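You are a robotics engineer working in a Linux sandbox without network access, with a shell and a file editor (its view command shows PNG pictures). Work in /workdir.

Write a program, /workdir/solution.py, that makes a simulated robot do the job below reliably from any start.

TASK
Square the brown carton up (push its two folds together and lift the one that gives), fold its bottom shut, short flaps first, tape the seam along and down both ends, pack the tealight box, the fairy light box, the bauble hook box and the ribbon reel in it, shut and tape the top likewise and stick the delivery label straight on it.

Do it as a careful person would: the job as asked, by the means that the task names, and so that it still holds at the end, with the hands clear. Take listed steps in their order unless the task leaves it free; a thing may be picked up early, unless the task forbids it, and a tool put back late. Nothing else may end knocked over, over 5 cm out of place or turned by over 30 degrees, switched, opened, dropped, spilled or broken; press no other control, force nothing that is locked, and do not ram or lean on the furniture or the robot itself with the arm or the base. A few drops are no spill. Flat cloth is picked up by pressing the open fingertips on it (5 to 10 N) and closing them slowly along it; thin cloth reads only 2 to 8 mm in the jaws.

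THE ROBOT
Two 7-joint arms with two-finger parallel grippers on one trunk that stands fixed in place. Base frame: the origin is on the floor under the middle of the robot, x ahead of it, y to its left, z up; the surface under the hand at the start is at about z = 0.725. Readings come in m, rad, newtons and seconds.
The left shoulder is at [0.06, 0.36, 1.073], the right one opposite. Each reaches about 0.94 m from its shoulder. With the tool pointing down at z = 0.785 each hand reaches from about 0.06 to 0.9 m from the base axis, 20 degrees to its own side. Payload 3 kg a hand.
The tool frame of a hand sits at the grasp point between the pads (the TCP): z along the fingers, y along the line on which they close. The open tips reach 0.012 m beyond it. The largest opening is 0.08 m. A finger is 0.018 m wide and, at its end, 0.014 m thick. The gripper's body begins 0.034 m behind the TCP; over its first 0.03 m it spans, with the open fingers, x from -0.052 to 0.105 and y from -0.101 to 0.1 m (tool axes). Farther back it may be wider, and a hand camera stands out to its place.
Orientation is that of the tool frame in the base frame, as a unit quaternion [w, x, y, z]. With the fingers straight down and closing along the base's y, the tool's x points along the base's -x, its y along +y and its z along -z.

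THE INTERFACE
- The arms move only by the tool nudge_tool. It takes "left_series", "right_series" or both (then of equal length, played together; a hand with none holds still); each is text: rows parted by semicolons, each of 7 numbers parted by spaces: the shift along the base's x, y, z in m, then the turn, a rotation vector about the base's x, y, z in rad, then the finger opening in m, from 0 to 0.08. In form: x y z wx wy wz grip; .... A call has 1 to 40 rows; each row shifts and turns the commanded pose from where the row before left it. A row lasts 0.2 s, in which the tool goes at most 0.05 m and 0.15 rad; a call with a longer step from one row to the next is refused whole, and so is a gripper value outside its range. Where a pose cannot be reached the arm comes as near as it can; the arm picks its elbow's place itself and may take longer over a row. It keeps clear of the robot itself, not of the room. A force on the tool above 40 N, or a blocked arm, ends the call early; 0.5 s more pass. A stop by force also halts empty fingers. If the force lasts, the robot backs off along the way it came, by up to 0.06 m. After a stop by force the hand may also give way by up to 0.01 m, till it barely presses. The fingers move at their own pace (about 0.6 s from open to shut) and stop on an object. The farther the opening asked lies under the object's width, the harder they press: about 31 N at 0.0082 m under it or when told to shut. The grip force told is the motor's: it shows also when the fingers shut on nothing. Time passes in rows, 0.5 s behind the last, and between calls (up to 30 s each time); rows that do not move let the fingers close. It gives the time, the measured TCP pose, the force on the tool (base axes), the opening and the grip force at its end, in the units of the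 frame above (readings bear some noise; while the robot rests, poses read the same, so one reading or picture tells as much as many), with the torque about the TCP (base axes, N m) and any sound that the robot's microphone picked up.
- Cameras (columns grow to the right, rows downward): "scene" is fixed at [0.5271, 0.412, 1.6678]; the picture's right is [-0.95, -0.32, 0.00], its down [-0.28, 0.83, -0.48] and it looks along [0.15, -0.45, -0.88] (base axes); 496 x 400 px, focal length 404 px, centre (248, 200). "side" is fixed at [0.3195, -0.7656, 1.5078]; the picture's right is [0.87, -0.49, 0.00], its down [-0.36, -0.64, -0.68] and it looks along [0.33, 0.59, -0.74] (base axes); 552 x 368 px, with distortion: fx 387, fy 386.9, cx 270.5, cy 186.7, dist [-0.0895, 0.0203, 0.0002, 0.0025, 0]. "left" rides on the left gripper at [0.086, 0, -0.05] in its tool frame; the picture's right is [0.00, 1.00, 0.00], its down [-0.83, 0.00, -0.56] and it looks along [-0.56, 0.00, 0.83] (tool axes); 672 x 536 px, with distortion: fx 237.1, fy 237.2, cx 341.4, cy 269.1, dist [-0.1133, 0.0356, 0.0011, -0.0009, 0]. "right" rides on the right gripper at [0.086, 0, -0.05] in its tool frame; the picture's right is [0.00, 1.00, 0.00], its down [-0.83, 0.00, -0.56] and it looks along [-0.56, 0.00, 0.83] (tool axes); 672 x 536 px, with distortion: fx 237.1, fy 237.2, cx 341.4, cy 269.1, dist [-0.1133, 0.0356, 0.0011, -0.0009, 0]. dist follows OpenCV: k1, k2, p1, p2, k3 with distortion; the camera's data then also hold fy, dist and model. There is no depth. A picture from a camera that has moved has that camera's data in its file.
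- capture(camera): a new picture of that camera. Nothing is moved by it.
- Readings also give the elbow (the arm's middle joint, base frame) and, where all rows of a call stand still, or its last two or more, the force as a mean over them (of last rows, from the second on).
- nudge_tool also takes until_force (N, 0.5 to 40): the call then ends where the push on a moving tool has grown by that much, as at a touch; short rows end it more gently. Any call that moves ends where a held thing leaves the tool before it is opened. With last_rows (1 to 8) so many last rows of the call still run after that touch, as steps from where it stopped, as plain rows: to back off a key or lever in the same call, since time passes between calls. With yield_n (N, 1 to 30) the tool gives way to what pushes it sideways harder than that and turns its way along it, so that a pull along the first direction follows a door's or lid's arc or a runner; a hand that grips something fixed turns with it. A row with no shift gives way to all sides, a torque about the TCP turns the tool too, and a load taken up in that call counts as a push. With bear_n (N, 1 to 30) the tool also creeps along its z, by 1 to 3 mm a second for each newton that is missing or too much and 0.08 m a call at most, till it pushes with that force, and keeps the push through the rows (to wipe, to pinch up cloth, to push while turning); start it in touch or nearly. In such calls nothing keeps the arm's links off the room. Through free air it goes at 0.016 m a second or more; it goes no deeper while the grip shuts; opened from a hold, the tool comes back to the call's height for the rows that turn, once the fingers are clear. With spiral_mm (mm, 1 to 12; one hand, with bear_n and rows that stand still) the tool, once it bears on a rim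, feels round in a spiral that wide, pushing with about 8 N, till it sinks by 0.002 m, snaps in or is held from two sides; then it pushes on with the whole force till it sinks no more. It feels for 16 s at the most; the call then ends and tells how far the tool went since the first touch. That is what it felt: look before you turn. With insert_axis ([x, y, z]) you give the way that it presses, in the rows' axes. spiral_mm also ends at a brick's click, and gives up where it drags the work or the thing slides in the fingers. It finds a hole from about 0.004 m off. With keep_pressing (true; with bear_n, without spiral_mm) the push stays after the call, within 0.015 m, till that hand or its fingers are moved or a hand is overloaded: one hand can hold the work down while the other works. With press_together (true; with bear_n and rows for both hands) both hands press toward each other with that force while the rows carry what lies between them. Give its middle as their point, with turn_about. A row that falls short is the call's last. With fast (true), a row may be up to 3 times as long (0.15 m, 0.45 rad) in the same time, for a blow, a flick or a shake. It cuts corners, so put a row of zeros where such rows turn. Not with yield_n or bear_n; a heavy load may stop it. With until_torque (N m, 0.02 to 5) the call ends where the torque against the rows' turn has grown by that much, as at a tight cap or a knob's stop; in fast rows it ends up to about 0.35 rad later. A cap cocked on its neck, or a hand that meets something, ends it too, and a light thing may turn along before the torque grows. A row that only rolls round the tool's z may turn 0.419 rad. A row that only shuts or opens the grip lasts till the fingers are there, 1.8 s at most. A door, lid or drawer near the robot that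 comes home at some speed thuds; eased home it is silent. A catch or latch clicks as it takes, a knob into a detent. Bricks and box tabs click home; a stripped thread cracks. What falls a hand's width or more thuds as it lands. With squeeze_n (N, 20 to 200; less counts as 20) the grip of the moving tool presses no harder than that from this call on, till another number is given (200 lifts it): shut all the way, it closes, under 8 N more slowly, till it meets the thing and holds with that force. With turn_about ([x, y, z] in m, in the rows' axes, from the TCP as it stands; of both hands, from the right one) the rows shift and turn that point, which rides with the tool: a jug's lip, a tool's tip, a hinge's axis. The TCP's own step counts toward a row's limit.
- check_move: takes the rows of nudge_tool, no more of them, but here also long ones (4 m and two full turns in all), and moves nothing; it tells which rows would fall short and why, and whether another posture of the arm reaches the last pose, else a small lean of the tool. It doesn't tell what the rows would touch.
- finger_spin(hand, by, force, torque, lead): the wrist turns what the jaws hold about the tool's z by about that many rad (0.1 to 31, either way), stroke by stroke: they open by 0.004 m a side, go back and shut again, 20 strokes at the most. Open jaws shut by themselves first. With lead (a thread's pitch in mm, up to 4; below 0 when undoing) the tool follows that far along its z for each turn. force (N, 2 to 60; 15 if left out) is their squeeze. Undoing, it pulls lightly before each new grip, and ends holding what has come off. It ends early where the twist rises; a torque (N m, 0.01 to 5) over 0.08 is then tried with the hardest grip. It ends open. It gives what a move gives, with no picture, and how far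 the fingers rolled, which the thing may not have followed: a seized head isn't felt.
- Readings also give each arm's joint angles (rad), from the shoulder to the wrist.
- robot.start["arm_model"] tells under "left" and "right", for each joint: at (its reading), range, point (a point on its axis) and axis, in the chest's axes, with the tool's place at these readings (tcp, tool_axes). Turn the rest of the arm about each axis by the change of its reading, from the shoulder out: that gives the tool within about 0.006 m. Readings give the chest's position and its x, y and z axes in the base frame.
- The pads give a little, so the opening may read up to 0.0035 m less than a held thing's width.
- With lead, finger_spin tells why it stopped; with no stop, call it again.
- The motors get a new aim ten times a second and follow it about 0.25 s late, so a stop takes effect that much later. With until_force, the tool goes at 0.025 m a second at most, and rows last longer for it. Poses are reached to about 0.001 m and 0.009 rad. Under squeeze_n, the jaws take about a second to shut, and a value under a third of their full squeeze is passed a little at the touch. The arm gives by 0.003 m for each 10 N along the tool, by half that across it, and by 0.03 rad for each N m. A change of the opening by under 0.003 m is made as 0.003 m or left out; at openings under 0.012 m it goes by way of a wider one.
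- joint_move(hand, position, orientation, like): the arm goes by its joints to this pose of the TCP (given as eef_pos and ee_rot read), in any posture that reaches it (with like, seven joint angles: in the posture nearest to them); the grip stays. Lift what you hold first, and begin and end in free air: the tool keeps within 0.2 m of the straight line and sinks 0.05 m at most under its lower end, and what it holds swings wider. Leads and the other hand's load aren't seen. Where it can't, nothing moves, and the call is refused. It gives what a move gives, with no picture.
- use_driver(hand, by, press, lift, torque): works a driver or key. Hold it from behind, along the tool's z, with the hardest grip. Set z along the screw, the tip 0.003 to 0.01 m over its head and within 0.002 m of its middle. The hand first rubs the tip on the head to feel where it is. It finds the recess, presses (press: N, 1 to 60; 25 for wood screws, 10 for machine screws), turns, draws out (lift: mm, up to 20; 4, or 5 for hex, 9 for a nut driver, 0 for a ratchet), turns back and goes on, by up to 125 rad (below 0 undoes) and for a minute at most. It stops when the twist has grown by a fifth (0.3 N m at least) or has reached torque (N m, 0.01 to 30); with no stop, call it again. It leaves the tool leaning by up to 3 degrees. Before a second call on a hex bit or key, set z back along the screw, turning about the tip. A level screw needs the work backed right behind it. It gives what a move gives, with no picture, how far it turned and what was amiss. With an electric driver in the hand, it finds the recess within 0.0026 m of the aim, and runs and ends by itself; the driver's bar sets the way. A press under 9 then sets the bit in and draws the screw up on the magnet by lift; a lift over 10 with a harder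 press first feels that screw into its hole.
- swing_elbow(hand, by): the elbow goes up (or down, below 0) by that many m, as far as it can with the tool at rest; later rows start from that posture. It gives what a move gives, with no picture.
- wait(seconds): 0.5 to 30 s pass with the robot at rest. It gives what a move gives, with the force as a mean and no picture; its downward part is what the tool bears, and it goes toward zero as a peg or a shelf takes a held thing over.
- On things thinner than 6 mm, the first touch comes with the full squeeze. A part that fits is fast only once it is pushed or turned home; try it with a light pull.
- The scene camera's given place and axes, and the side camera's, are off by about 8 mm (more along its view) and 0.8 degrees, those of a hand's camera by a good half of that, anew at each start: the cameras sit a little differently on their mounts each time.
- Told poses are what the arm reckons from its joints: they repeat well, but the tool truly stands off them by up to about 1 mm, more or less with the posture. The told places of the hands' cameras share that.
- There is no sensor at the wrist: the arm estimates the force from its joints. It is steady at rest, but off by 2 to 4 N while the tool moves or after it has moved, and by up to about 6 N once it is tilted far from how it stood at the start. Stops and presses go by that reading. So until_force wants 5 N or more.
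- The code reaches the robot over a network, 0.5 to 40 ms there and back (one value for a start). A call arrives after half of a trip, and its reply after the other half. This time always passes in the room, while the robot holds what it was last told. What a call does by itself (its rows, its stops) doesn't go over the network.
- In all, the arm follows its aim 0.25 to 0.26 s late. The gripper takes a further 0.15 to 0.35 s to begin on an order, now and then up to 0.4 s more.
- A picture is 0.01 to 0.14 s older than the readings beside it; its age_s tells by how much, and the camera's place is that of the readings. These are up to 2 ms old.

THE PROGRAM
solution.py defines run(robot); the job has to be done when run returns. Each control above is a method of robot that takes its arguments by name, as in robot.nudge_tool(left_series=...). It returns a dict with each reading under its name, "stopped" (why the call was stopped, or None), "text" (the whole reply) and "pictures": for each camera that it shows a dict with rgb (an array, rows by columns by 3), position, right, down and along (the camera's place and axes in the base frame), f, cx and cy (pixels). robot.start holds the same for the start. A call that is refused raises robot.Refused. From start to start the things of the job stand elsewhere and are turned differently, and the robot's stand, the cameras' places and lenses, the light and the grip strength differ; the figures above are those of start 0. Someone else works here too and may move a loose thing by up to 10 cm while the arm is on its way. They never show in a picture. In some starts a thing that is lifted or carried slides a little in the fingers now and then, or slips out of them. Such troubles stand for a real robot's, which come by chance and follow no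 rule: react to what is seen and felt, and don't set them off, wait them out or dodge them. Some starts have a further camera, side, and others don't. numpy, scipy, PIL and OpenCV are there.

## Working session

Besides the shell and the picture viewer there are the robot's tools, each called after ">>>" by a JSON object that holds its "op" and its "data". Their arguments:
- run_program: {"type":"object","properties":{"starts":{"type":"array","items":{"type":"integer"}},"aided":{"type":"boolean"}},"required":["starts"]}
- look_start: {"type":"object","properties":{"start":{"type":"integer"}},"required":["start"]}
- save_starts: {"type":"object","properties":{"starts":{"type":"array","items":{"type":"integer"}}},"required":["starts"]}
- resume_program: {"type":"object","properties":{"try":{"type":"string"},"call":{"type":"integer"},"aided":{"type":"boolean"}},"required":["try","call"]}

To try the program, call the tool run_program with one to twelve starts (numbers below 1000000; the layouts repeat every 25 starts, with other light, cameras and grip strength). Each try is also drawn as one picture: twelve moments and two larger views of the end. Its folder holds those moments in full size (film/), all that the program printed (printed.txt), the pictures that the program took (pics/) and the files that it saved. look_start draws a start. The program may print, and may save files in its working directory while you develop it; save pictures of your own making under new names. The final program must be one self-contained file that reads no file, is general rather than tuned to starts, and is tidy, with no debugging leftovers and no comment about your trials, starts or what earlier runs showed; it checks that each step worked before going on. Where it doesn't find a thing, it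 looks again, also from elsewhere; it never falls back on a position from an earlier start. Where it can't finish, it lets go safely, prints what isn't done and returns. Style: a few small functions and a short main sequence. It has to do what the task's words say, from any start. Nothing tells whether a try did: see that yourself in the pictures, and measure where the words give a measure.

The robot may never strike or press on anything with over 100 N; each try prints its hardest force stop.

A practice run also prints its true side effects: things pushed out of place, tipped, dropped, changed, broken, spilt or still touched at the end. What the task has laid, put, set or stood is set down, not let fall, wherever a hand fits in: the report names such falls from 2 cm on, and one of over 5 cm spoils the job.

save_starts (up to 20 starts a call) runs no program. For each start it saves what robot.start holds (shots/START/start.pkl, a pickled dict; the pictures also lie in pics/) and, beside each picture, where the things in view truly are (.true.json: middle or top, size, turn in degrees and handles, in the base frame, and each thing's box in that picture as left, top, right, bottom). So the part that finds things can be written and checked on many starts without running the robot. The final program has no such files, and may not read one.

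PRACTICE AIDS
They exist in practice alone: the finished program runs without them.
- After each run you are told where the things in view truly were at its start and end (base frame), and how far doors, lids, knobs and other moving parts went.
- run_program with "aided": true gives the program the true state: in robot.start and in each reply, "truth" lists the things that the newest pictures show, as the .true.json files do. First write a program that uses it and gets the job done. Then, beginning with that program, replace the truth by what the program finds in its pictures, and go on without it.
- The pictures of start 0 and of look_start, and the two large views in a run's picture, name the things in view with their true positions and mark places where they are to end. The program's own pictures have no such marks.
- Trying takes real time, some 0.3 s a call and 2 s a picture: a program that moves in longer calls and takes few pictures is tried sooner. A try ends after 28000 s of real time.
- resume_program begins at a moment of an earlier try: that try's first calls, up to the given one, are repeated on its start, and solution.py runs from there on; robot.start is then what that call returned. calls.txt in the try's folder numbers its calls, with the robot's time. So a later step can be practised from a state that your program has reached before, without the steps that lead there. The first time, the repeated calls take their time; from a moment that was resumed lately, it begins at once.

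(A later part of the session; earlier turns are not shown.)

```bash
cd /workdir && sed -n 441,874p src/4_steps.py
```

```text
        arms.move(right=way[1:], step=0.049, turn=30)
        print('   roll', np.round(keys[-1], 3), len(way), arms.force('right'), arms.readings['right_moment'][1], arms.width('right'), off(arms), arms.heard); arms.heard = '' #D

    beside = gun_way(arms.goal['right'], placed(spot, with_gun((end + 0.035, -0.12, top - 0.04), -5)), at(spot, (end + 0.04, -0.26, top - 0.04)), lag=1.5)
    roll((end + 0.032, -0.047, 6, 0.04), (end + 0.018, -0.047, 10, 0.008), (end + 0.003, -0.043, 10, 0.004), first=beside)
    roll((end - 0.004, 0, 10, 0.004), (end - 0.005, 0.012, 10, 0.004), (end - 0.012, 0.016, 6, 0.002), (end - 0.04, 0.008, -4, 0.002))
    steady = tip((0.02, 0.054, top - 0.006), from_side(1, 25), 0.07)
    arms.shift('left', 0.06 * Z)
    arms.move(spot, left=[tip((-0.05, 0.22, top + 0.09), aim(0, 12, 180)), shifted(steady, vec(0, 0.15, 0.08)),
                          shifted(steady, 0.06 * Z), shifted(steady, 0.018 * Z)])
    arms.move(spot, left=[steady], step=0.004)
    print('   steady', arms.force('left')) #D
    roll((0, 0.0075, -6, 0.008), (0.008 - end, 0.0075, -6, 0.008))
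    roll((-end, 0.012, -6, 0.004), (-end - 0.006, 0.013, -30, 0.002), (-end - 0.015, 0.007, -62, 0.002),
         (-end - 0.015, -0.004, -62, 0.004), (-end - 0.003, -0.007, -62, 0.004))
    roll((-end + 0.001, -0.033, -62, 0.004))
    roll((-end - 0.005, -0.042, -42, 0.001), (-end - 0.009, -0.044, -30, 0.0007))
    roll((-end - 0.045, -0.044, -30, 0.009))
    expect_flaps(bench, slice(1, 5), 90)
    put_gun_back(bench)
    arms.shift('left', 0.1 * Z)


def is_taped(bench):
    """Whether the flaps lie shut and the tape is seen all along the seam and on both end walls."""
    if bench.form[LONG].min() < 75:
        return False
    arms, top, end = bench.arms, rim(bench) + CARD / 2, LENGTH / 2 + CARD
    spot = inspect_carton(bench)
    views = [bench.view(hand) for hand in SIDE]
    for hand, pose in (('left', tip((-0.2, 0, top + 0.05), aim(0))), ('right', tip((0.17, 0, top + 0.05), aim(180, 12, 180)))):
        back = arms.goal[hand]
        arms.travel(spot, top + 0.12, **{hand: pose})
        views.append(bench.view(hand))
        arms.travel(height=top + 0.12, **{hand: back})
    stretches = [(views, (-0.1, 0, top), (0.1, 0, top)), (views[2:3], (-end, 0, top - 0.012), (-end, 0, top - 0.034)),
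                 (views[3:], (end, 0, top - 0.012), (end, 0, top - 0.034))]
    shares = [np.any([view.shows_tape(at(spot, np.linspace(first, last, 20)), rot(Z, spot[2]) @ Y) for view in views], axis=0).mean()
              for views, first, last in stretches]
    print('   taped', np.round(shares, 2), [int(v.shows_tape(at(spot, np.linspace((x, 0, top - 0.0105), (x, 0, top - 0.0795), 70)), rot(Z, spot[2]) @ Y).sum()) + 10 for v, x in zip(views[2:], (-end, end))]) #D
    return min(shares) > 0.85


def tape(bench):
    if not is_taped(bench):
        shut_flaps(bench)
        tidy_gun(bench)
        park(bench, 'right')
        press_flaps(bench)
        take_gun(bench)
        run_tape(bench)
        require(is_taped(bench), 'the tape does not cover the seam and both ends')
    tidy_gun(bench)


# ---------------------------------------------------------------- goods

# Where each good goes: how far from its middle it is held and with what lean it is picked up;
# then the fingertips in the carton, the lean about the jaws' line and the lean along the carton.
Slot = namedtuple('Slot', 'offset pick_lean point lean tilt')
SLOTS = {'tealight box': Slot(0.03, 8, (0.024, -0.026, TABLE + 0.055), 22, 16),
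         'fairy light box': Slot(0.025, 3, (-0.027, -0.024, TABLE + 0.056), 22, -16),
         'bauble hook box': Slot(0.008, 3, (0.002, 0.025, TABLE + 0.062), 3, 0),
         'ribbon reel': Slot(0, 20, (0.002, -0.037, TABLE + 0.066), 20, 0)}
Grasp = namedtuple('Grasp', 'hand pose width')


def grasp_on(name, hand, turn, lean, tilt=0, skew=0, offset=0, depth=0.011):
    """A pinch on the top of a good, in its own frame; a positive lean raises the hand camera."""
    length, width, height = GOODS[name]
    width = length if turn % 180 == 90 else width
    R = rot(Z, turn + skew) @ rot(X, tilt) @ aim(0, lean)
    point = rot(Z, turn) @ vec(-offset, 0, TABLE + height - depth)
    return Grasp(hand, tip(point, R, min(0.08, width + 0.026 + abs(skew) / 2000)), width)


def turns_for(name, quarters):
    length, width, _ = GOODS[name]
    return range(0, 360, 20 if length == width else 90 if quarters and length < 0.07 else 180)


def packing_grasps(name):
    return [grasp_on(name, 'left', turn, SLOTS[name].pick_lean, offset=SLOTS[name].offset) for turn in turns_for(name, False)]


def carrying_grasps(name):
    """All kinds of grasp, the plainest first."""
    length, width, height = GOODS[name]
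    slants = [(0, 0)] if length == width else [(0, 0), (0, 15), (0, -15), (12, 0), (-12, 0), *itertools.product((12, -12), (15, -15))]
    return [grasp_on(name, hand, turn, lean, tilt, skew, depth=min(height / 2, height - 0.016))
            for hand in SIDE for tilt, skew in slants for lean in (0, -12, -22, -28, 15, 25, 35, 45, 55)
            for turn in turns_for(name, True) if skew == 0 or turn % 180 == 0]


def feasible(grasps, spot, others):
    """Those of the grasps on a good at the spot that are within reach and have room, with that room."""
    for grasp in grasps:
        hand, pose = grasp.hand, placed(spot, grasp.pose)
        twist = swing_and_twist(hand, pose.R)[3] * SIDE[hand]
        slack = 0.8 - np.linalg.norm(wrist(hand, pose)[1])
        if slack > 0 and -215 < twist < 95:
            room = min(hand_gap(hand, shifted(pose, lift * Z), others) for lift in (0, 0.04, 0.08))
            if room > 0.002:
                yield grasp, min(room, 0.012, 0.002 + 0.3 * slack)


def backdrop(bench, name, spot):
    """Points on whatever may stand behind the thing."""
    back = max(0.9, at(spot, bench.shape(name)[0])[..., 0].max()) + 0.02
    return cloud([slab(vec(back, spot[1] - 0.2, TABLE), 0.4 * Y, vec(0.1, 0, 0.25), 0.001 * X)], 0.02)


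def packing_scene(bench, name):
    """Points on what will stand round the good when its turn comes."""
    others = bench.points('carton', name, *list(GOODS)[:list(GOODS).index(name)])
    return np.concatenate([others, at(WORK, cloud(carton_shape(UPRIGHT, SPLAYED)))])


def choose_grasp(bench, name, grasps, *avoid):
    """The roomiest of the grasps that the arm reaches, if any."""
    spot = bench.spot[name]
    options = feasible(grasps, spot, np.concatenate([bench.points(name), backdrop(bench, name, spot), *avoid]))
    for grasp, _ in sorted(options, key=lambda option: -option[1])[:40]:
        if bench.arms.reaches(grasp.hand, bench.arms.route(grasp.hand, placed(spot, grasp.pose), 0.98)):
            return grasp
    return None


def pick(bench, name, grasp):
    arms, hand = bench.arms, grasp.hand
    spot = approach(bench, name, 0.98, **{hand: shifted(grasp.pose, 0.1 * Z)})
    arms.move(spot, **{hand: [shifted(grasp.pose, 0.03 * Z), grasp.pose]}, step=0.025)
    require(bench.stays(name, hand), f'the {name} has been moved')
    arms.hold(hand, name, grasp.pose, 25)
    arms.shift(hand, 0.05 * Z, step=0.025)
    print('   picked', name, arms.width(hand), grasp.width) #D
    require(-0.006 < arms.width(hand) - grasp.width < 0.012, f'the {name} is not in the hand')


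def set_down(bench, hand, spot):
    arms, (name, grasp) = bench.arms, bench.arms.held[hand]
    arms.travel(spot, max(TABLE + 0.12, arms.goal[hand].p[2]), **{hand: shifted(grasp, 0.012 * Z)})
    arms.shift(hand, -0.02 * Z, until_force=6, step=0.004)
    arms.let_go(hand, grasp.grip)
    arms.shift(hand, 0.12 * Z)
    bench.spot[name] = spot


def free_spot(bench, name, grasp, limit):
    """A spot left of the limit that the carrying hand reaches and from which the good can be packed, if any."""
    others, later, here = bench.points(name), packing_scene(bench, name), bench.spot[name]
    outline = np.concatenate(good_shape(name)[0])
    box = [(outline.min(axis=0), outline.max(axis=0) + Z)]
    spots = [vec(x, y, here[2] + turn) for x in np.arange(0.6, 0.81, 0.02) for turn in range(-100, 101, 20)
             for y in np.arange(0.08, 0.35 if grasp.hand == 'left' else 0.19, 0.02)]
    spots = [spot for spot in spots if (at(spot, outline).min(axis=0) > (0.57, limit, 0)).all()]
    for spot in sorted(spots, key=lambda spot: 0.3 * apart(spot, here) - min(spot[1], 0.25) + max(spot[0], 0.72)):
        if gap(seen_from(spot, others), box) > 0.02 and all(any(room > 0.005 for _, room in feasible(grasps, spot, scene))
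                                                            for grasps, scene in (([grasp], others), (packing_grasps(name), later))):
            stops = ((here, 0.22), (here, 0.1), (spot, 0.1), (spot, 0), (spot, 0.32))
            if bench.arms.reaches(grasp.hand, [shifted(placed(place, grasp.pose), lift * Z) for place, lift in stops]):
                return spot
    return None


def move_aside(bench, name, limit):
    """Carry a good to a better spot; returns whether there is a way to."""
    park(bench, *SIDE)
    grasp = choose_grasp(bench, name, carrying_grasps(name))
    goal = grasp and free_spot(bench, name, grasp, limit)
    print('   bring', name, grasp and (grasp.hand, swing_and_twist(grasp.hand, placed(bench.spot[name], grasp.pose).R).round()), goal) #D
    if goal is None:
        return False
    pick(bench, name, grasp)
    set_down(bench, grasp.hand, goal)
    bench.look(name, grasp.hand)
    park(bench, grasp.hand)
    return True


def fetch_goods(bench):
    """While the carton lies flat, fetch the goods that the packing hand could not take later."""
    for name in [name for name in GOODS if name in bench.spot]:
        spot = bench.spot[name]
        if not any(feasible(packing_grasps(name), spot, np.concatenate([packing_scene(bench, name), backdrop(bench, name, spot)]))):
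            move_aside(bench, name, bench.spot['carton'][1] + FOLD + 0.05)


def over_slot(name, lift):
    slot = SLOTS[name]
    return tip(slot.point + lift * Z, rot(Y, -slot.tilt) @ aim(90, slot.lean, 90), 0.08)


def put_in(bench, name):
    arms = bench.arms
    park(bench, 'right')
    grasp = choose_grasp(bench, name, packing_grasps(name))
    if not grasp and move_aside(bench, name, 0.05):
        grasp = choose_grasp(bench, name, packing_grasps(name))
    require(grasp, f'the {name} cannot be gripped')
    pick(bench, name, grasp)
    spot = approach(bench, 'carton', 0.98, left=over_slot(name, 0.17))
    arms.move(spot, left=[over_slot(name, 0.025)], step=0.03)
    arms.move(spot, left=[over_slot(name, 0)], step=0.005, until_force=9)
    print('   in', arms.force('left'), arms.goal['left'].p[2] - over_slot(name, 0).p[2], arms.width('left')) #D
    arms.let_go('left', grasp.width + 0.014)
    del bench.spot[name]
    arms.shift('left', 0.035 * Z, step=0.015)
    arms.move(spot, left=[over_slot(name, 0.17)._replace(grip=None)])


def is_packed(bench, name):
    """Whether the good is seen in the carton, on its floor or on other goods."""
    x, y, _ = approach(bench, 'carton', 0.98, left=over_slot(name, 0.17))
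    views, inside = [bench.view('left')], (x - 0.1, x + 0.1, y - 0.07, y + 0.07)
    return max(bench.sight(name, views, None, bench.form, inside, raised).quality for raised in (0.007, 0.043)) > 1.15


def pack(bench, name):
    if name in bench.spot:
        put_in(bench, name)
    require(is_packed(bench, name), f'the {name} is not seen in the carton')
    bench.stowed.add(name)


# ---------------------------------------------------------------- a fallen tape gun

TAIL = vec(-0.168, *HANDLE[1:])          # gripped here, the gun swings nose down
TAIL_TO_NOSE = 0.285
BAY = vec(0.75, -0.39, 0)                # free space beside the work place


def tail_grasps(lie):
    return [Grasp('right', Pose(in_lie(lie, TAIL), aim(turn, lean, 180), 0.05), 0.022)
            for turn, lean in ((0, 0), (0, 20), (180, 0), (180, 20), (180, 40))]


def room_for_gun(lie, spot, others):
    return gap(seen_from(spot, others), [(prism.min(axis=(0, 1)), prism.max(axis=(0, 1))) for prism in gun_shape(lie)])


def roomy_spot(bench):
    """Where the gun can be dragged so that, once it lies flat, its tail can be gripped; where it is, if that will do."""
    here, others, lie = bench.spot['tape gun'], bench.points('tape gun'), bench.lie
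    flat_lie, tipped = (lie, 0 * Z) if lie <= HUB_DOWN else (HUB_UP, rot(Z, here[2]) @ LIES[lie][0] @ Z * -0.085)

    def merit(spot):
        flat = spot + tipped
        room = min(room_for_gun(flat_lie, flat, others), *(room_for_gun(lie, here + share * (spot - here), others) for share in (0.3, 0.6, 1)))
        grasps = feasible(tail_grasps(flat_lie), flat, np.concatenate([others, backdrop(bench, 'tape gun', flat)]))
        return min(room, 0.025) + max([0] + [0.01 + spare for _, spare in grasps]) - 0.05 * apart(flat, BAY) + 0.003 * (spot is here)

    spots = [vec(x, y, here[2]) for x in np.arange(0.63, 0.85, 0.03) for y in np.arange(-0.51, -0.26, 0.03)]
    return max(spots + ([here] if here[0] < 0.86 else []), key=merit)


def reach_for_gun(bench, point, parts):
    """Lower the shut fingertips to a point by the gun, clear of those of its parts; returns the gun's spot."""
    touches = [Grasp('right', tip(point, aim(toward + turn, lean, toward), 0), 0)
               for lean in (10, 25, 38, 48) for toward in range(0, 360, 30) for turn in (180, 0)]
    touch = choose_grasp(bench, 'tape gun', touches, at(bench.spot['tape gun'], cloud(parts)))
    require(touch, 'the tape gun is out of reach')
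    spot = approach(bench, 'tape gun', 0.98, right=shifted(touch.pose, 0.1 * Z))
    print('   poke', bench.lie, spot.round(3), swing_and_twist('right', placed(spot, touch.pose).R).round()) #D
    bench.arms.move(spot, right=[touch.pose], step=0.02)
    return spot


def drag_gun(bench, goal):
    arms, (roll, handle, _, nose) = bench.arms, bench.shape('tape gun')
    spot = reach_for_gun(bench, vec(-0.008, 0, roll[..., 2].max() + 0.02), [handle + 0.02 * Z, nose + 0.02 * Z])
    require(arms.shift('right', -0.035 * Z, until_force=7, step=0.004), 'the hand did not meet the tape gun')
    arms.shift('right', -0.003 * Z)
    arms.shift('right', (goal - spot) * (1, 1, 0), step=0.008)
    print('   dragged', goal, arms.force('right')) #D
    arms.shift('right', 0.15 * Z)


def tip_gun_over(bench):
    """Push a gun that stands on edge at the top of its hub, so that it comes to lie on its plate."""
    arms, hub = bench.arms, LIES[bench.lie][0] @ Z
    spot = reach_for_gun(bench, 0.056 * hub + (TABLE + 0.083) * Z, bench.shape('tape gun'))
    start, push = arms.goal['right'], -rot(Z, spot[2]) @ hub
    arms.move(right=[shifted(start, far * push + up * Z) for far, up in ((0.015, 0), (0.05, 0.014), (0.095, 0.018))], step=0.005)
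    print('   tipped', arms.force('right'), arms.heard); arms.heard = '' #D
    arms.shift('right', 0.15 * Z)


def lay_gun(bench):
    """Let the gun hang from its tail, turn it, and lay it down from its nose on, hub up."""
    arms = bench.arms
    turn = 0 if arms.held['right'][1].R[:, 1] @ LIES[bench.lie][0] @ Y > 0 else 180

    def raised(angle):
        arc = TAIL_TO_NOSE * vec(1.15 * (1 - cos(angle)), 0, sin(angle))
        return Pose(TAIL + arc, aim(turn, np.interp(angle, (0, 40), (15, 50)), 180), None)

    arms.shift('right', max(0, 0.98 - arms.goal['right'].p[2]) * Z, step=0.015)
    hanging = Pose(at(BAY, (-0.03, TAIL[1], 1.13)), arms.goal['right'].R, None)
    arms.move(right=[hanging, hanging._replace(R=aim(turn))], step=0.015, turn=5)
    print('   hanging', arms.width('right'), arms.force('right'), arms.readings['right_moment']) #D
    arms.move(BAY, right=[raised(angle) for angle in range(70, -1, -5)], step=0.012, turn=5, squeeze_n=200)
    print('   laid', arms.width('right'), arms.force('right'), arms.readings['right_moment'], arms.heard); arms.heard = '' #D
    arms.let_go('right', 0.05)
    arms.shift('right', 0.15 * Z)
    bench.lie, bench.spot['tape gun'] = HUB_UP, BAY


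def right_gun(bench):
    """One step toward a gun that lies hub up in the bay."""
    goal = roomy_spot(bench)
    if goal is not bench.spot['tape gun']:
        drag_gun(bench, goal)
    elif bench.lie > HUB_DOWN:
        tip_gun_over(bench)
    else:
        grasp = choose_grasp(bench, 'tape gun', tail_grasps(bench.lie))
        require(grasp, 'the tape gun cannot be gripped')
        pick(bench, 'tape gun', grasp)
        lay_gun(bench)
    park(bench, 'right')
    survey(bench)


def tidy_gun(bench):
    """Make sure that the gun lies in its place, also after it has slipped from the hand."""
    for _ in range(8):
        require('tape gun' in bench.spot, 'the tape gun is not found')
        spot, hub_up = bench.spot['tape gun'], bench.lie == HUB_UP
        if hub_up and apart(spot, bench.home) < 0.03:
            return
        park(bench, *SIDE)
        near = hub_up and min(apart(spot, bench.home), apart(spot, BAY)) < 0.08
        if near and choose_grasp(bench, 'tape gun', [Grasp('right', GUN_GRASP, 0.022)]):
            take_gun(bench)
            put_gun_back(bench)
        else:
            right_gun(bench)
    raise Trouble('the tape gun is not in its place')


# ---------------------------------------------------------------- label

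LABEL_PLACE = vec(-0.02, 0.03, 0)        # on the top's left half, its long side along the seam


def flat_hand(point, slope, grip=None):
    """Fingers one above the other, pointing along x and down by the slope."""
    return tip(point, aim(90, 90 - slope, 180), grip)


def peel_label(bench):
    """Pinch the end that juts out from the feeder and lift the label off."""
    arms = bench.arms
    end = vec(-LABEL[0] / 2, 0, FEEDER)
    spot = approach(bench, 'label', right=flat_hand(end + (-0.04, 0, 0.11), 55, 0.03))
    for slope in range(33, 58, 5):
        way = [flat_hand(end + offset, slope) for offset in ((-0.022, 0, 0), (0.012, 0, 0), (0.019, 0, 0.007), (-0.002, 0, 0.08))]
        if arms.reaches('right', [placed(spot, pose) for pose in way]):
            break
    print('   slope', slope, spot) #D
    arms.move(spot, right=way[:1])
    arms.move(spot, right=way[1:3], step=0.008)
    arms.hold('right', 'label', way[2], 200)
    arms.move(spot, right=way[3:], step=0.005)
    arms.move(spot, right=[flat_hand(end + (-0.03, 0, 0.16), 45)], step=0.02)
    left_behind = bench.sight('label', [bench.view('right')], spot, bench.form)
    if left_behind.quality > CLEAR and apart(left_behind.spot, spot) < 0.01:
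        arms.let_go('right', 0.03)
        raise Trouble('the label has stayed on the feeder')
    del bench.spot['label']


def lay_label(bench):
    """Lay the label down from its far end; the left hand pins that while the right lets go."""
    arms = bench.arms
    top, strip = rim(bench) + CARD / 2, LABEL[0] / 3
    far = LABEL_PLACE + vec(LABEL[0] / 2, 0, top)

    def lay(share):
        slopes = vec(52 * (1 - share) ** 2, 46 * (1 - share), 35 + 15 * share)
        back = vec(strip, strip, 0.02) @ np.c_[-cos(slopes), 0 * slopes, sin(slopes)]
        return flat_hand(far + back, slopes[2])

    pin = tip(far + (-0.012, 0.022, 0.002), aim(90, 70, 90), 0)
    spot = approach(bench, 'carton', left=shifted(pin, vec(0, 0.12, 0.05)))
    arms.travel(spot, top + 0.15, right=flat_hand((0.1, -0.2, top + 0.14), 50))
    arms.move(spot, right=[shifted(lay(0), 0.06 * Z)])
    arms.move(spot, right=[lay(0)], step=0.02)
    bench.stowed.add('label')
    del arms.held['right']
    arms.move(spot, right=[lay(share) for share in np.linspace(0.125, 1, 8)], step=0.004)
    arms.move(spot, left=[shifted(pin, 0.025 * Z)], step=0.03)
    arms.move(spot, left=[pin], step=0.004)
    print('   pinned', arms.force('left')) #D
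    arms.let_go('right', 0.008)
    arms.move(spot, right=[shifted(lay(1), vec(-0.03, 0, 0.018)), shifted(lay(1), vec(-0.07, 0, 0.065))], step=0.005)
    arms.move(spot, left=[shifted(pin, 0.03 * Z), shifted(pin, vec(0, 0.15, 0.08))])
    park(bench, *SIDE)


def label_on_top(bench):
    """The spot at which the label is seen on the carton's top."""
    spot = inspect_carton(bench)
    views, top = [bench.view(hand) for hand in SIDE], (spot[0] - 0.11, spot[0] + 0.11, spot[1] - 0.08, spot[1] + 0.08)
    seen = bench.sight('label', views, vec(*at(spot, LABEL_PLACE)[:2], spot[2]), bench.form, top, rim(bench) + CARD / 2 - FEEDER)
    require(seen.quality > 0.85, 'the label is not seen on the carton')
    return seen.spot


def rub_label(bench, spot):
    arms, top = bench.arms, rim(bench) + CARD / 2
    dabs = [tip((x, 0, top), aim(0), 0.035) for x in np.linspace(LABEL[0] / 3, -LABEL[0] / 3, 3)]
    park(bench, 'left')
    arms.travel(spot, top + 0.1, right=shifted(dabs[0], 0.03 * Z))
    for dab in dabs:
        arms.move(spot, right=[shifted(dab, z * Z) for z in (0.03, 0.008)], step=0.02)
        arms.move(spot, right=[shifted(dab, -0.004 * Z)] * 2, step=0.004)
        print('   dab', arms.force('right')) #D
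        arms.shift('right', 0.034 * Z)


def stick_label(bench):
    if 'label' not in bench.stowed:
        if 'right' not in bench.arms.held:
            peel_label(bench)
        lay_label(bench)
    rub_label(bench, label_on_top(bench))
    skew = wrap(label_on_top(bench)[2] - bench.spot['carton'][2], 90)
    print('   label skew', skew) #D
    require(abs(skew) < 10, 'the label is not straight')
    park(bench, *SIDE)
```

```bash
cd /workdir && cat src/5_main.py src/6_dev.py mk.sh dev/x_gun2.py tlie.py dgun.py
```

```text
# ---------------------------------------------------------------- the job

TRIES = 5
JOB = [('find the things', survey),
       ('square the carton up', square_up),
       ('stand it bottom up', stand, BOTTOM_UP),
       ('fold the bottom shut', shut_flaps),
       ('tape the bottom', tape),
       ('stand the carton upright', stand, UPRIGHT),
       ('open the top', open_flaps),
       *[(f'pack the {name}', pack, name) for name in GOODS],
       ('fold the top shut', shut_flaps),
       ('tape the top', tape),
       ('stick the label on', stick_label)]


def back_off(arms, hand):
    """Take the hand off whatever it touches and raise it."""
    pose = arms.goal[hand]
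    if hand not in arms.held:
        arms.let_go(hand, max(pose.grip, 0.01))
        arms.shift(hand, -0.04 * pose.R[:, 2], step=0.02)
    arms.shift(hand, max(0, 1.06 - arms.goal[hand].p[2]) * Z, step=0.03)


def withdraw(bench):
    """Back the hands off, put down a good or the gun that they still hold, and park them."""
    arms = bench.arms
    arms.wait(1)
    arms.settle(*SIDE)
    arms.held = {hand: held for hand, held in arms.held.items() if held[0] == 'label' or arms.width(hand) > 0.012}
    for hand in SIDE:
        if arms.goal[hand].p[2] < 1.06:
            with suppress(Trouble):
                back_off(arms, hand)
    for hand, (name, grasp) in list(arms.held.items()):
        park(bench, *SIDE.keys() - {hand})
        if name in GOODS:
            set_down(bench, hand, bench.spot[name])
        elif name == 'tape gun':
            (put_gun_back if grasp is GUN_GRASP else lay_gun)(bench)
    park(bench, *SIDE)


def attempt(bench, step, *arguments):
    """Do a step, starting it afresh from a new survey after any trouble. Returns whether it got done."""
    for count in range(TRIES):
        try:
            if count:
                withdraw(bench)
                survey(bench)
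            for hand in SIDE:
                if bench.arms.tangled(hand):
                    park(bench, hand)
            step(bench, *arguments)
            return True
        except (Trouble, bench.robot.Refused) as trouble:
            print(f'Trouble: {trouble}')
            print('  ', [f'{t.name}:{t.lineno}' for t in __import__('traceback').extract_tb(trouble.__traceback__)], bench.arms.readings['time']) #D
    return False


def run(robot):
    bench = Bench(robot)
    for index, (title, step, *arguments) in enumerate(JOB):
        if not attempt(bench, step, *arguments):
            with suppress(Trouble, robot.Refused):
                withdraw(bench)
            print('Not done:', '; '.join(title for title, *_ in JOB[index:]))
            return
        print('Done:', title)




import base64, pickle, traceback, builtins
RESUME = None
STOP = None
class Counting:
    def __init__(s, robot): s.robot, s.n, s.start, s.Refused, s.bench, s.k = robot, 0, robot.start, robot.Refused, None, 0
    def __getattr__(s, k):
        def f(**a):
            s.n += 1; r = getattr(s.robot, k)(**a)
            if k == 'capture':
                b = s.bench; s.k += 1; tag = '_'.join([f.name for f in traceback.extract_stack() if f.filename == __file__ and f.name not in ('f', 'view', 'look', 'run', 'attempt', '<listcomp>')][-2:])
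                pickle.dump({'pics': {a['camera']: dict(r['pictures'][a['camera']])}, 'truth': {t['name']: t for t in r.get('truth') or []}, 'tag': tag, 'call': s.n, 'state': state(b),
                             'readings': {k: v for k, v in b.arms.readings.items() if k.startswith(('left_', 'right_'))}}, open(f'look{s.k:03d}_{tag}.pkl', 'wb'))
            return r
        return f

def off(arms):
    m, g = arms.pose('right'), arms.goal['right']
    return (1000 * (m.p - g.p)).round(1), (1000 * (m.p + m.R @ NOSE - g.p - g.R @ NOSE)).round(1)

def state(b):
    d = {n: v for n, v in b.__dict__.items() if n not in ('robot', 'arms')}
    d['held'] = {h: (n, tuple(g)) for h, (n, g) in b.arms.held.items()}; return d

def print(*a):
    line = ' '.join(map(str, a))
    with open('log.txt', 'a') as f: f.write(line + '\n')
    if line.startswith(('Trouble', 'Not done')): builtins.print(line[:110])

def run(robot):
    np.set_printoptions(suppress=True, linewidth=200)
    robot = Counting(robot); first = 0
    if RESUME and 'left_eef_pos' not in robot.start: robot.start = robot.wait(seconds=0.5)
    bench = robot.bench = Bench(robot)
    if RESUME:
        sts = [pickle.loads(base64.b64decode(r)) for r in RESUME]
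        st = min(sts, key=lambda st: sum(np.linalg.norm(st['goal'][h][0] - robot.start[h + '_eef_pos']) for h in SIDE) + abs(st['time'] - robot.start['time']))
        bench.arms.held = {h: (n, Pose(*g)) for h, (n, g) in st.pop('held').items()}; first = st.pop('index'); robot.n += st.pop('calls'); st.pop('time')
        bench.arms.goal = {h: Pose(*g) for h, g in st.pop('goal').items()}; bench.__dict__.update(st); bench.arms.settle(*SIDE)
        if bench.home is None: bench.home = bench.spot.get('tape gun')
    for k, (title, f, *a) in list(enumerate(JOB))[first:STOP]:
        pickle.dump(dict(state(bench), index=k, calls=robot.n, time=bench.arms.readings['time'], goal={h: tuple(g) for h, g in bench.arms.goal.items()}), open(f'stage{k:02d}.pkl', 'wb'))
        print(f'== {k} {title} call {robot.n} t={bench.arms.readings["time"]}')
        if not attempt(bench, f, *a):
            with suppress(Trouble, robot.Refused): withdraw(bench)
            print('Not done', title); return
    print(f'== end call {robot.n} t={bench.arms.readings["time"]}')
#!/bin/bash
# mk.sh final | dev [run:stage,run:stage...|- [stop]]
cd /workdir
if [ "$1" = final ]; then cat src/[1-5]_*.py | grep -v '#D$' | python3 -c "import sys; print(sys.stdin.read().rstrip())" > solution.py; else cat src/[1-6]_*.py > solution.py; fi
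python3 - "$@" <<'P'
import sys,base64,pickle,glob
a=sys.argv[1:]; s=open('/workdir/solution.py').read()
if len(a)>1 and a[1]!='-':
    L=[]
    for item in a[1].split(','):
        r,k=item.split(':'); r=r.replace('_','_start')
        f=glob.glob(f'/workdir/runs/{r}{"" if "_" in r else "*"}/stage{int(k):02d}.pkl')[0]; b=open(f,'rb').read(); L.append(base64.b64encode(b)); print('resume',f.split('/')[-2],'call',pickle.loads(b)['calls'])
    s=s.replace('RESUME = None','RESUME = '+repr(L))
if len(a)>2: s=s.replace('STOP = None','STOP = '+a[2])
open('/workdir/solution.py','w').write(s)
P
python3 -m py_compile solution.py && wc -l solution.py

def drops(bench):
    import random
    arms = bench.arms; rnd = random.Random(round(bench.robot.start['left_eef_pos'][0] * 1e4) + SEED)
    for n in range(3):
        park(bench, *SIDE); take_gun(bench)
        low = rnd.random() < 0.5
        spot, top, end = bench.spot['carton'], rim(bench) + CARD / 2 - 0.074 * low, LENGTH / 2 + CARD
        way = gun_way(arms.goal['right'], placed(spot, with_gun((end + 0.035, -0.12, top - 0.04), -5)), at(spot, (end + 0.04, -0.26, top - 0.04)), lag=1.5)
        way += gun_way(way[-1], placed(spot, with_gun((end + 0.032, 0, top - 0.047), 6)), step=0.04)
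        k = rnd.randrange(3, len(way)); arms.held.clear()
        with suppress(Trouble):
            arms.move(right=[p._replace(grip=0) for p in way[:k]] + [p._replace(grip=0.06) for p in (way + way[-1:] * 4)[k:k + 4]], step=0.049, turn=30)
        arms.goal['right'] = arms.goal['right']._replace(grip=0.06)
        withdraw(bench); survey(bench)
        print('DROP', n, k, len(way), low, bench.lie, bench.spot.get('tape gun'), bench.arms.readings['time'])
        if not attempt(bench, tidy_gun): print('FAILED'); return
        print('RECOVERED', bench.arms.readings['time'])
SEED = 0
JOB[4:] = [('drops', drops)]
TRIES = 2
from vt import *
g=lib('1_core','2_shapes','3_sight'); globals().update({k:v for k,v in g.items() if not k.startswith('__')})
ims=[]
for arg in sys.argv[1:]:
    run,a,n=arg.split(':'); L=[load(glob.glob(f'runs/{run}/look{k:03d}*')[0]) for k in range(int(a),int(a)+int(n))]
    b=Bench(FakeRobot(L[0])); st=dict(L[0]['state']); st.pop('held'); b.__dict__.update(st)
    if b.home is None: b.home=vec(0.7,-0.5,0)
    views=[v for d in L for v in views_of(b,d)]
    t=time.time(); ok=b.find('tape gun',views,SEARCH['tape gun'][2]); print(arg, ok, b.lie, round(time.time()-t))
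    s=b.sight('tape gun',views,None,b.form,SEARCH['tape gun'][2])
    for v in views[1:8:2]:
        c=v.project(vec(*s.spot[:2],TABLE+0.03))[0]; x0=int(np.clip(c[0]-120,0,672-240)); y0=int(np.clip(c[1]-100,0,536-200))
        im=draw(v,[b.marks('tape gun',s.spot)]); m=cv2.resize(v.likeness(b.colour('tape gun')),None,fx=2,fy=2); mm=(np.dstack([m,m,m])*255).astype(np.uint8)
        ims.append(np.vstack([im[y0:y0+200,x0:x0+240],mm[y0:y0+200,x0:x0+240]]))
tile(ims,4,'/tmp/a.png',1.4)
"""dry test of the gun recovery: dgun.py layout lie x y yaw"""
import sys,time,numpy as np
import dry; from dry import m
np.set_printoptions(suppress=True,precision=3,linewidth=200)
n=int(sys.argv[1]); V=m.vec
cases=[V(*map(float,a.split(','))) for a in sys.argv[2:]]
def exp(b):
    b.stance=2; b.spot['carton']=m.WORK.copy(); b.form=V(0,89,89,50,50); [b.spot.pop(k,0) for k in m.GOODS]
    m.survey=lambda b:None
    dg,tg=m.drag_gun,m.tip_gun_over
    def drag(b,goal): print('  drag',b.spot['tape gun'],goal); dg(b,goal); b.spot['tape gun']=goal
    def tipo(b):
        print('  tip'); tg(b); s=b.spot['tape gun']; b.spot['tape gun']=s+m.rot(m.Z,s[2])@m.LIES[b.lie][0]@m.Z*-0.085+V(0,0,-20.7 if b.lie==2 else 7); b.lie=0
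    lg=m.lay_gun
    def lay(b): print('  lay',b.lie,m.swing_and_twist('right',b.arms.goal['right'].R).round()); lg(b)
    m.drag_gun,m.tip_gun_over,m.lay_gun=drag,tipo,lay
    dry.W[0]=0.022
    for c in cases:
        b.lie,b.spot['tape gun']=int(c[0]),c[1:]; t=time.time(); print('CASE',c)
        try: m.tidy_gun(b)
        except m.Trouble as e: print('  TROUBLE',e)
        print('  s',round(time.time()-t))
m.JOB[1:]=[('x',exp)]
dry.go(n,True)
```

```bash
cd /workdir && for d in runs/056_* runs/061_* runs/060_* runs/055_*; do if grep -q -i "left the tool" $d/log.txt 2>/dev/null; then echo "## $d"; grep -n -B3 -A1 -i "left the tool" $d/log.txt | grep -v sight | cut -c1-260; fi; done
```

```text
## runs/056_start103
60-   gun 0.0221 24.8
61:Trouble: stopped in row 4 (right hand): the held thing left the tool; the commanded pose is now the measured one
62-   ['attempt:1507', 'tape:1184', 'take_gun:1095', 'shift:183', 'move:179', 'require:33'] 274.7
--
154-   gun 0.0221 25.0
156-   pressed [-4.6  1.7 21.2]
157:Trouble: stopped in row 4 (right hand): the held thing left the tool; the commanded pose is now the measured one
158-   ['attempt:1507', 'tape:1185', 'run_tape:1145', 'move:179', 'require:33'] 713.5
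## runs/056_start124
23-   picked fairy light box 0.0504 0.05
24:Trouble: stopped in row 1 (left hand): the held thing left the tool; the commanded pose is now the measured one
25-   ['attempt:1507', 'square_up:902', 'fetch_goods:1320', 'move_aside:1309', 'set_down:1276', 'travel:199', 'move:179', 'require:33'] 48.4
--
70-   gun 0.022 41.3
71:Trouble: stopped in row 30 (right hand): the held thing left the tool; the commanded pose is now the measured one
72-   ['attempt:1507', 'tape:1185', 'run_tape:1138', 'move:179', 'require:33'] 305.0
## runs/056_start134
55-   gun 0.022 20.4
56:Trouble: stopped in row 27 (right hand): the held thing left the tool; the commanded pose is now the measured one
57-   ['attempt:1507', 'tape:1185', 'run_tape:1138', 'move:179', 'require:33'] 269.0
## runs/061_start129
20-   picked tealight box 0.0424 0.042
21:Trouble: stopped in row 1 (left hand): the held thing left the tool; the commanded pose is now the measured one
22-   ['attempt:1670', 'square_up:938', 'make_room:863', 'move_aside:1356', 'set_down:1323', 'travel:199', 'move:179', 'require:33'] 35.2
## runs/061_start130
37-   bring tealight box ('left', array([ -1., -22.,   0.,  -2.])) [ 0.7         0.34       -2.23054448]
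40:Trouble: stopped in row 2 (left hand): the held thing left the tool; the commanded pose is now the measured one
41-   ['attempt:1670', 'square_up:939', 'fetch_goods:1367', 'move_aside:1355', 'pick:1316', 'shift:183', 'move:179', 'require:33'] 97.6
## runs/061_start135
20-   picked tealight box 0.0411 0.042
21:Trouble: stopped in row 8 (left hand): the held thing left the tool; the commanded pose is now the measured one
22-   ['attempt:1670', 'square_up:938', 'make_room:863', 'move_aside:1356', 'set_down:1323', 'travel:199', 'move:179', 'require:33'] 39.8
## runs/061_start136
139-   at gun [ 0.4 -2.1  2.7] (array([-0.2, -0.5,  1.6]), array([-0.1,  0. ,  0.4]))
140:Trouble: stopped in row 2 (right hand): the held thing left the tool; the commanded pose is now the measured one
141-   ['attempt:1670', 'tidy_gun:1516', 'take_gun:1138', 'shift:183', 'move:179', 'require:33'] 550.4
```

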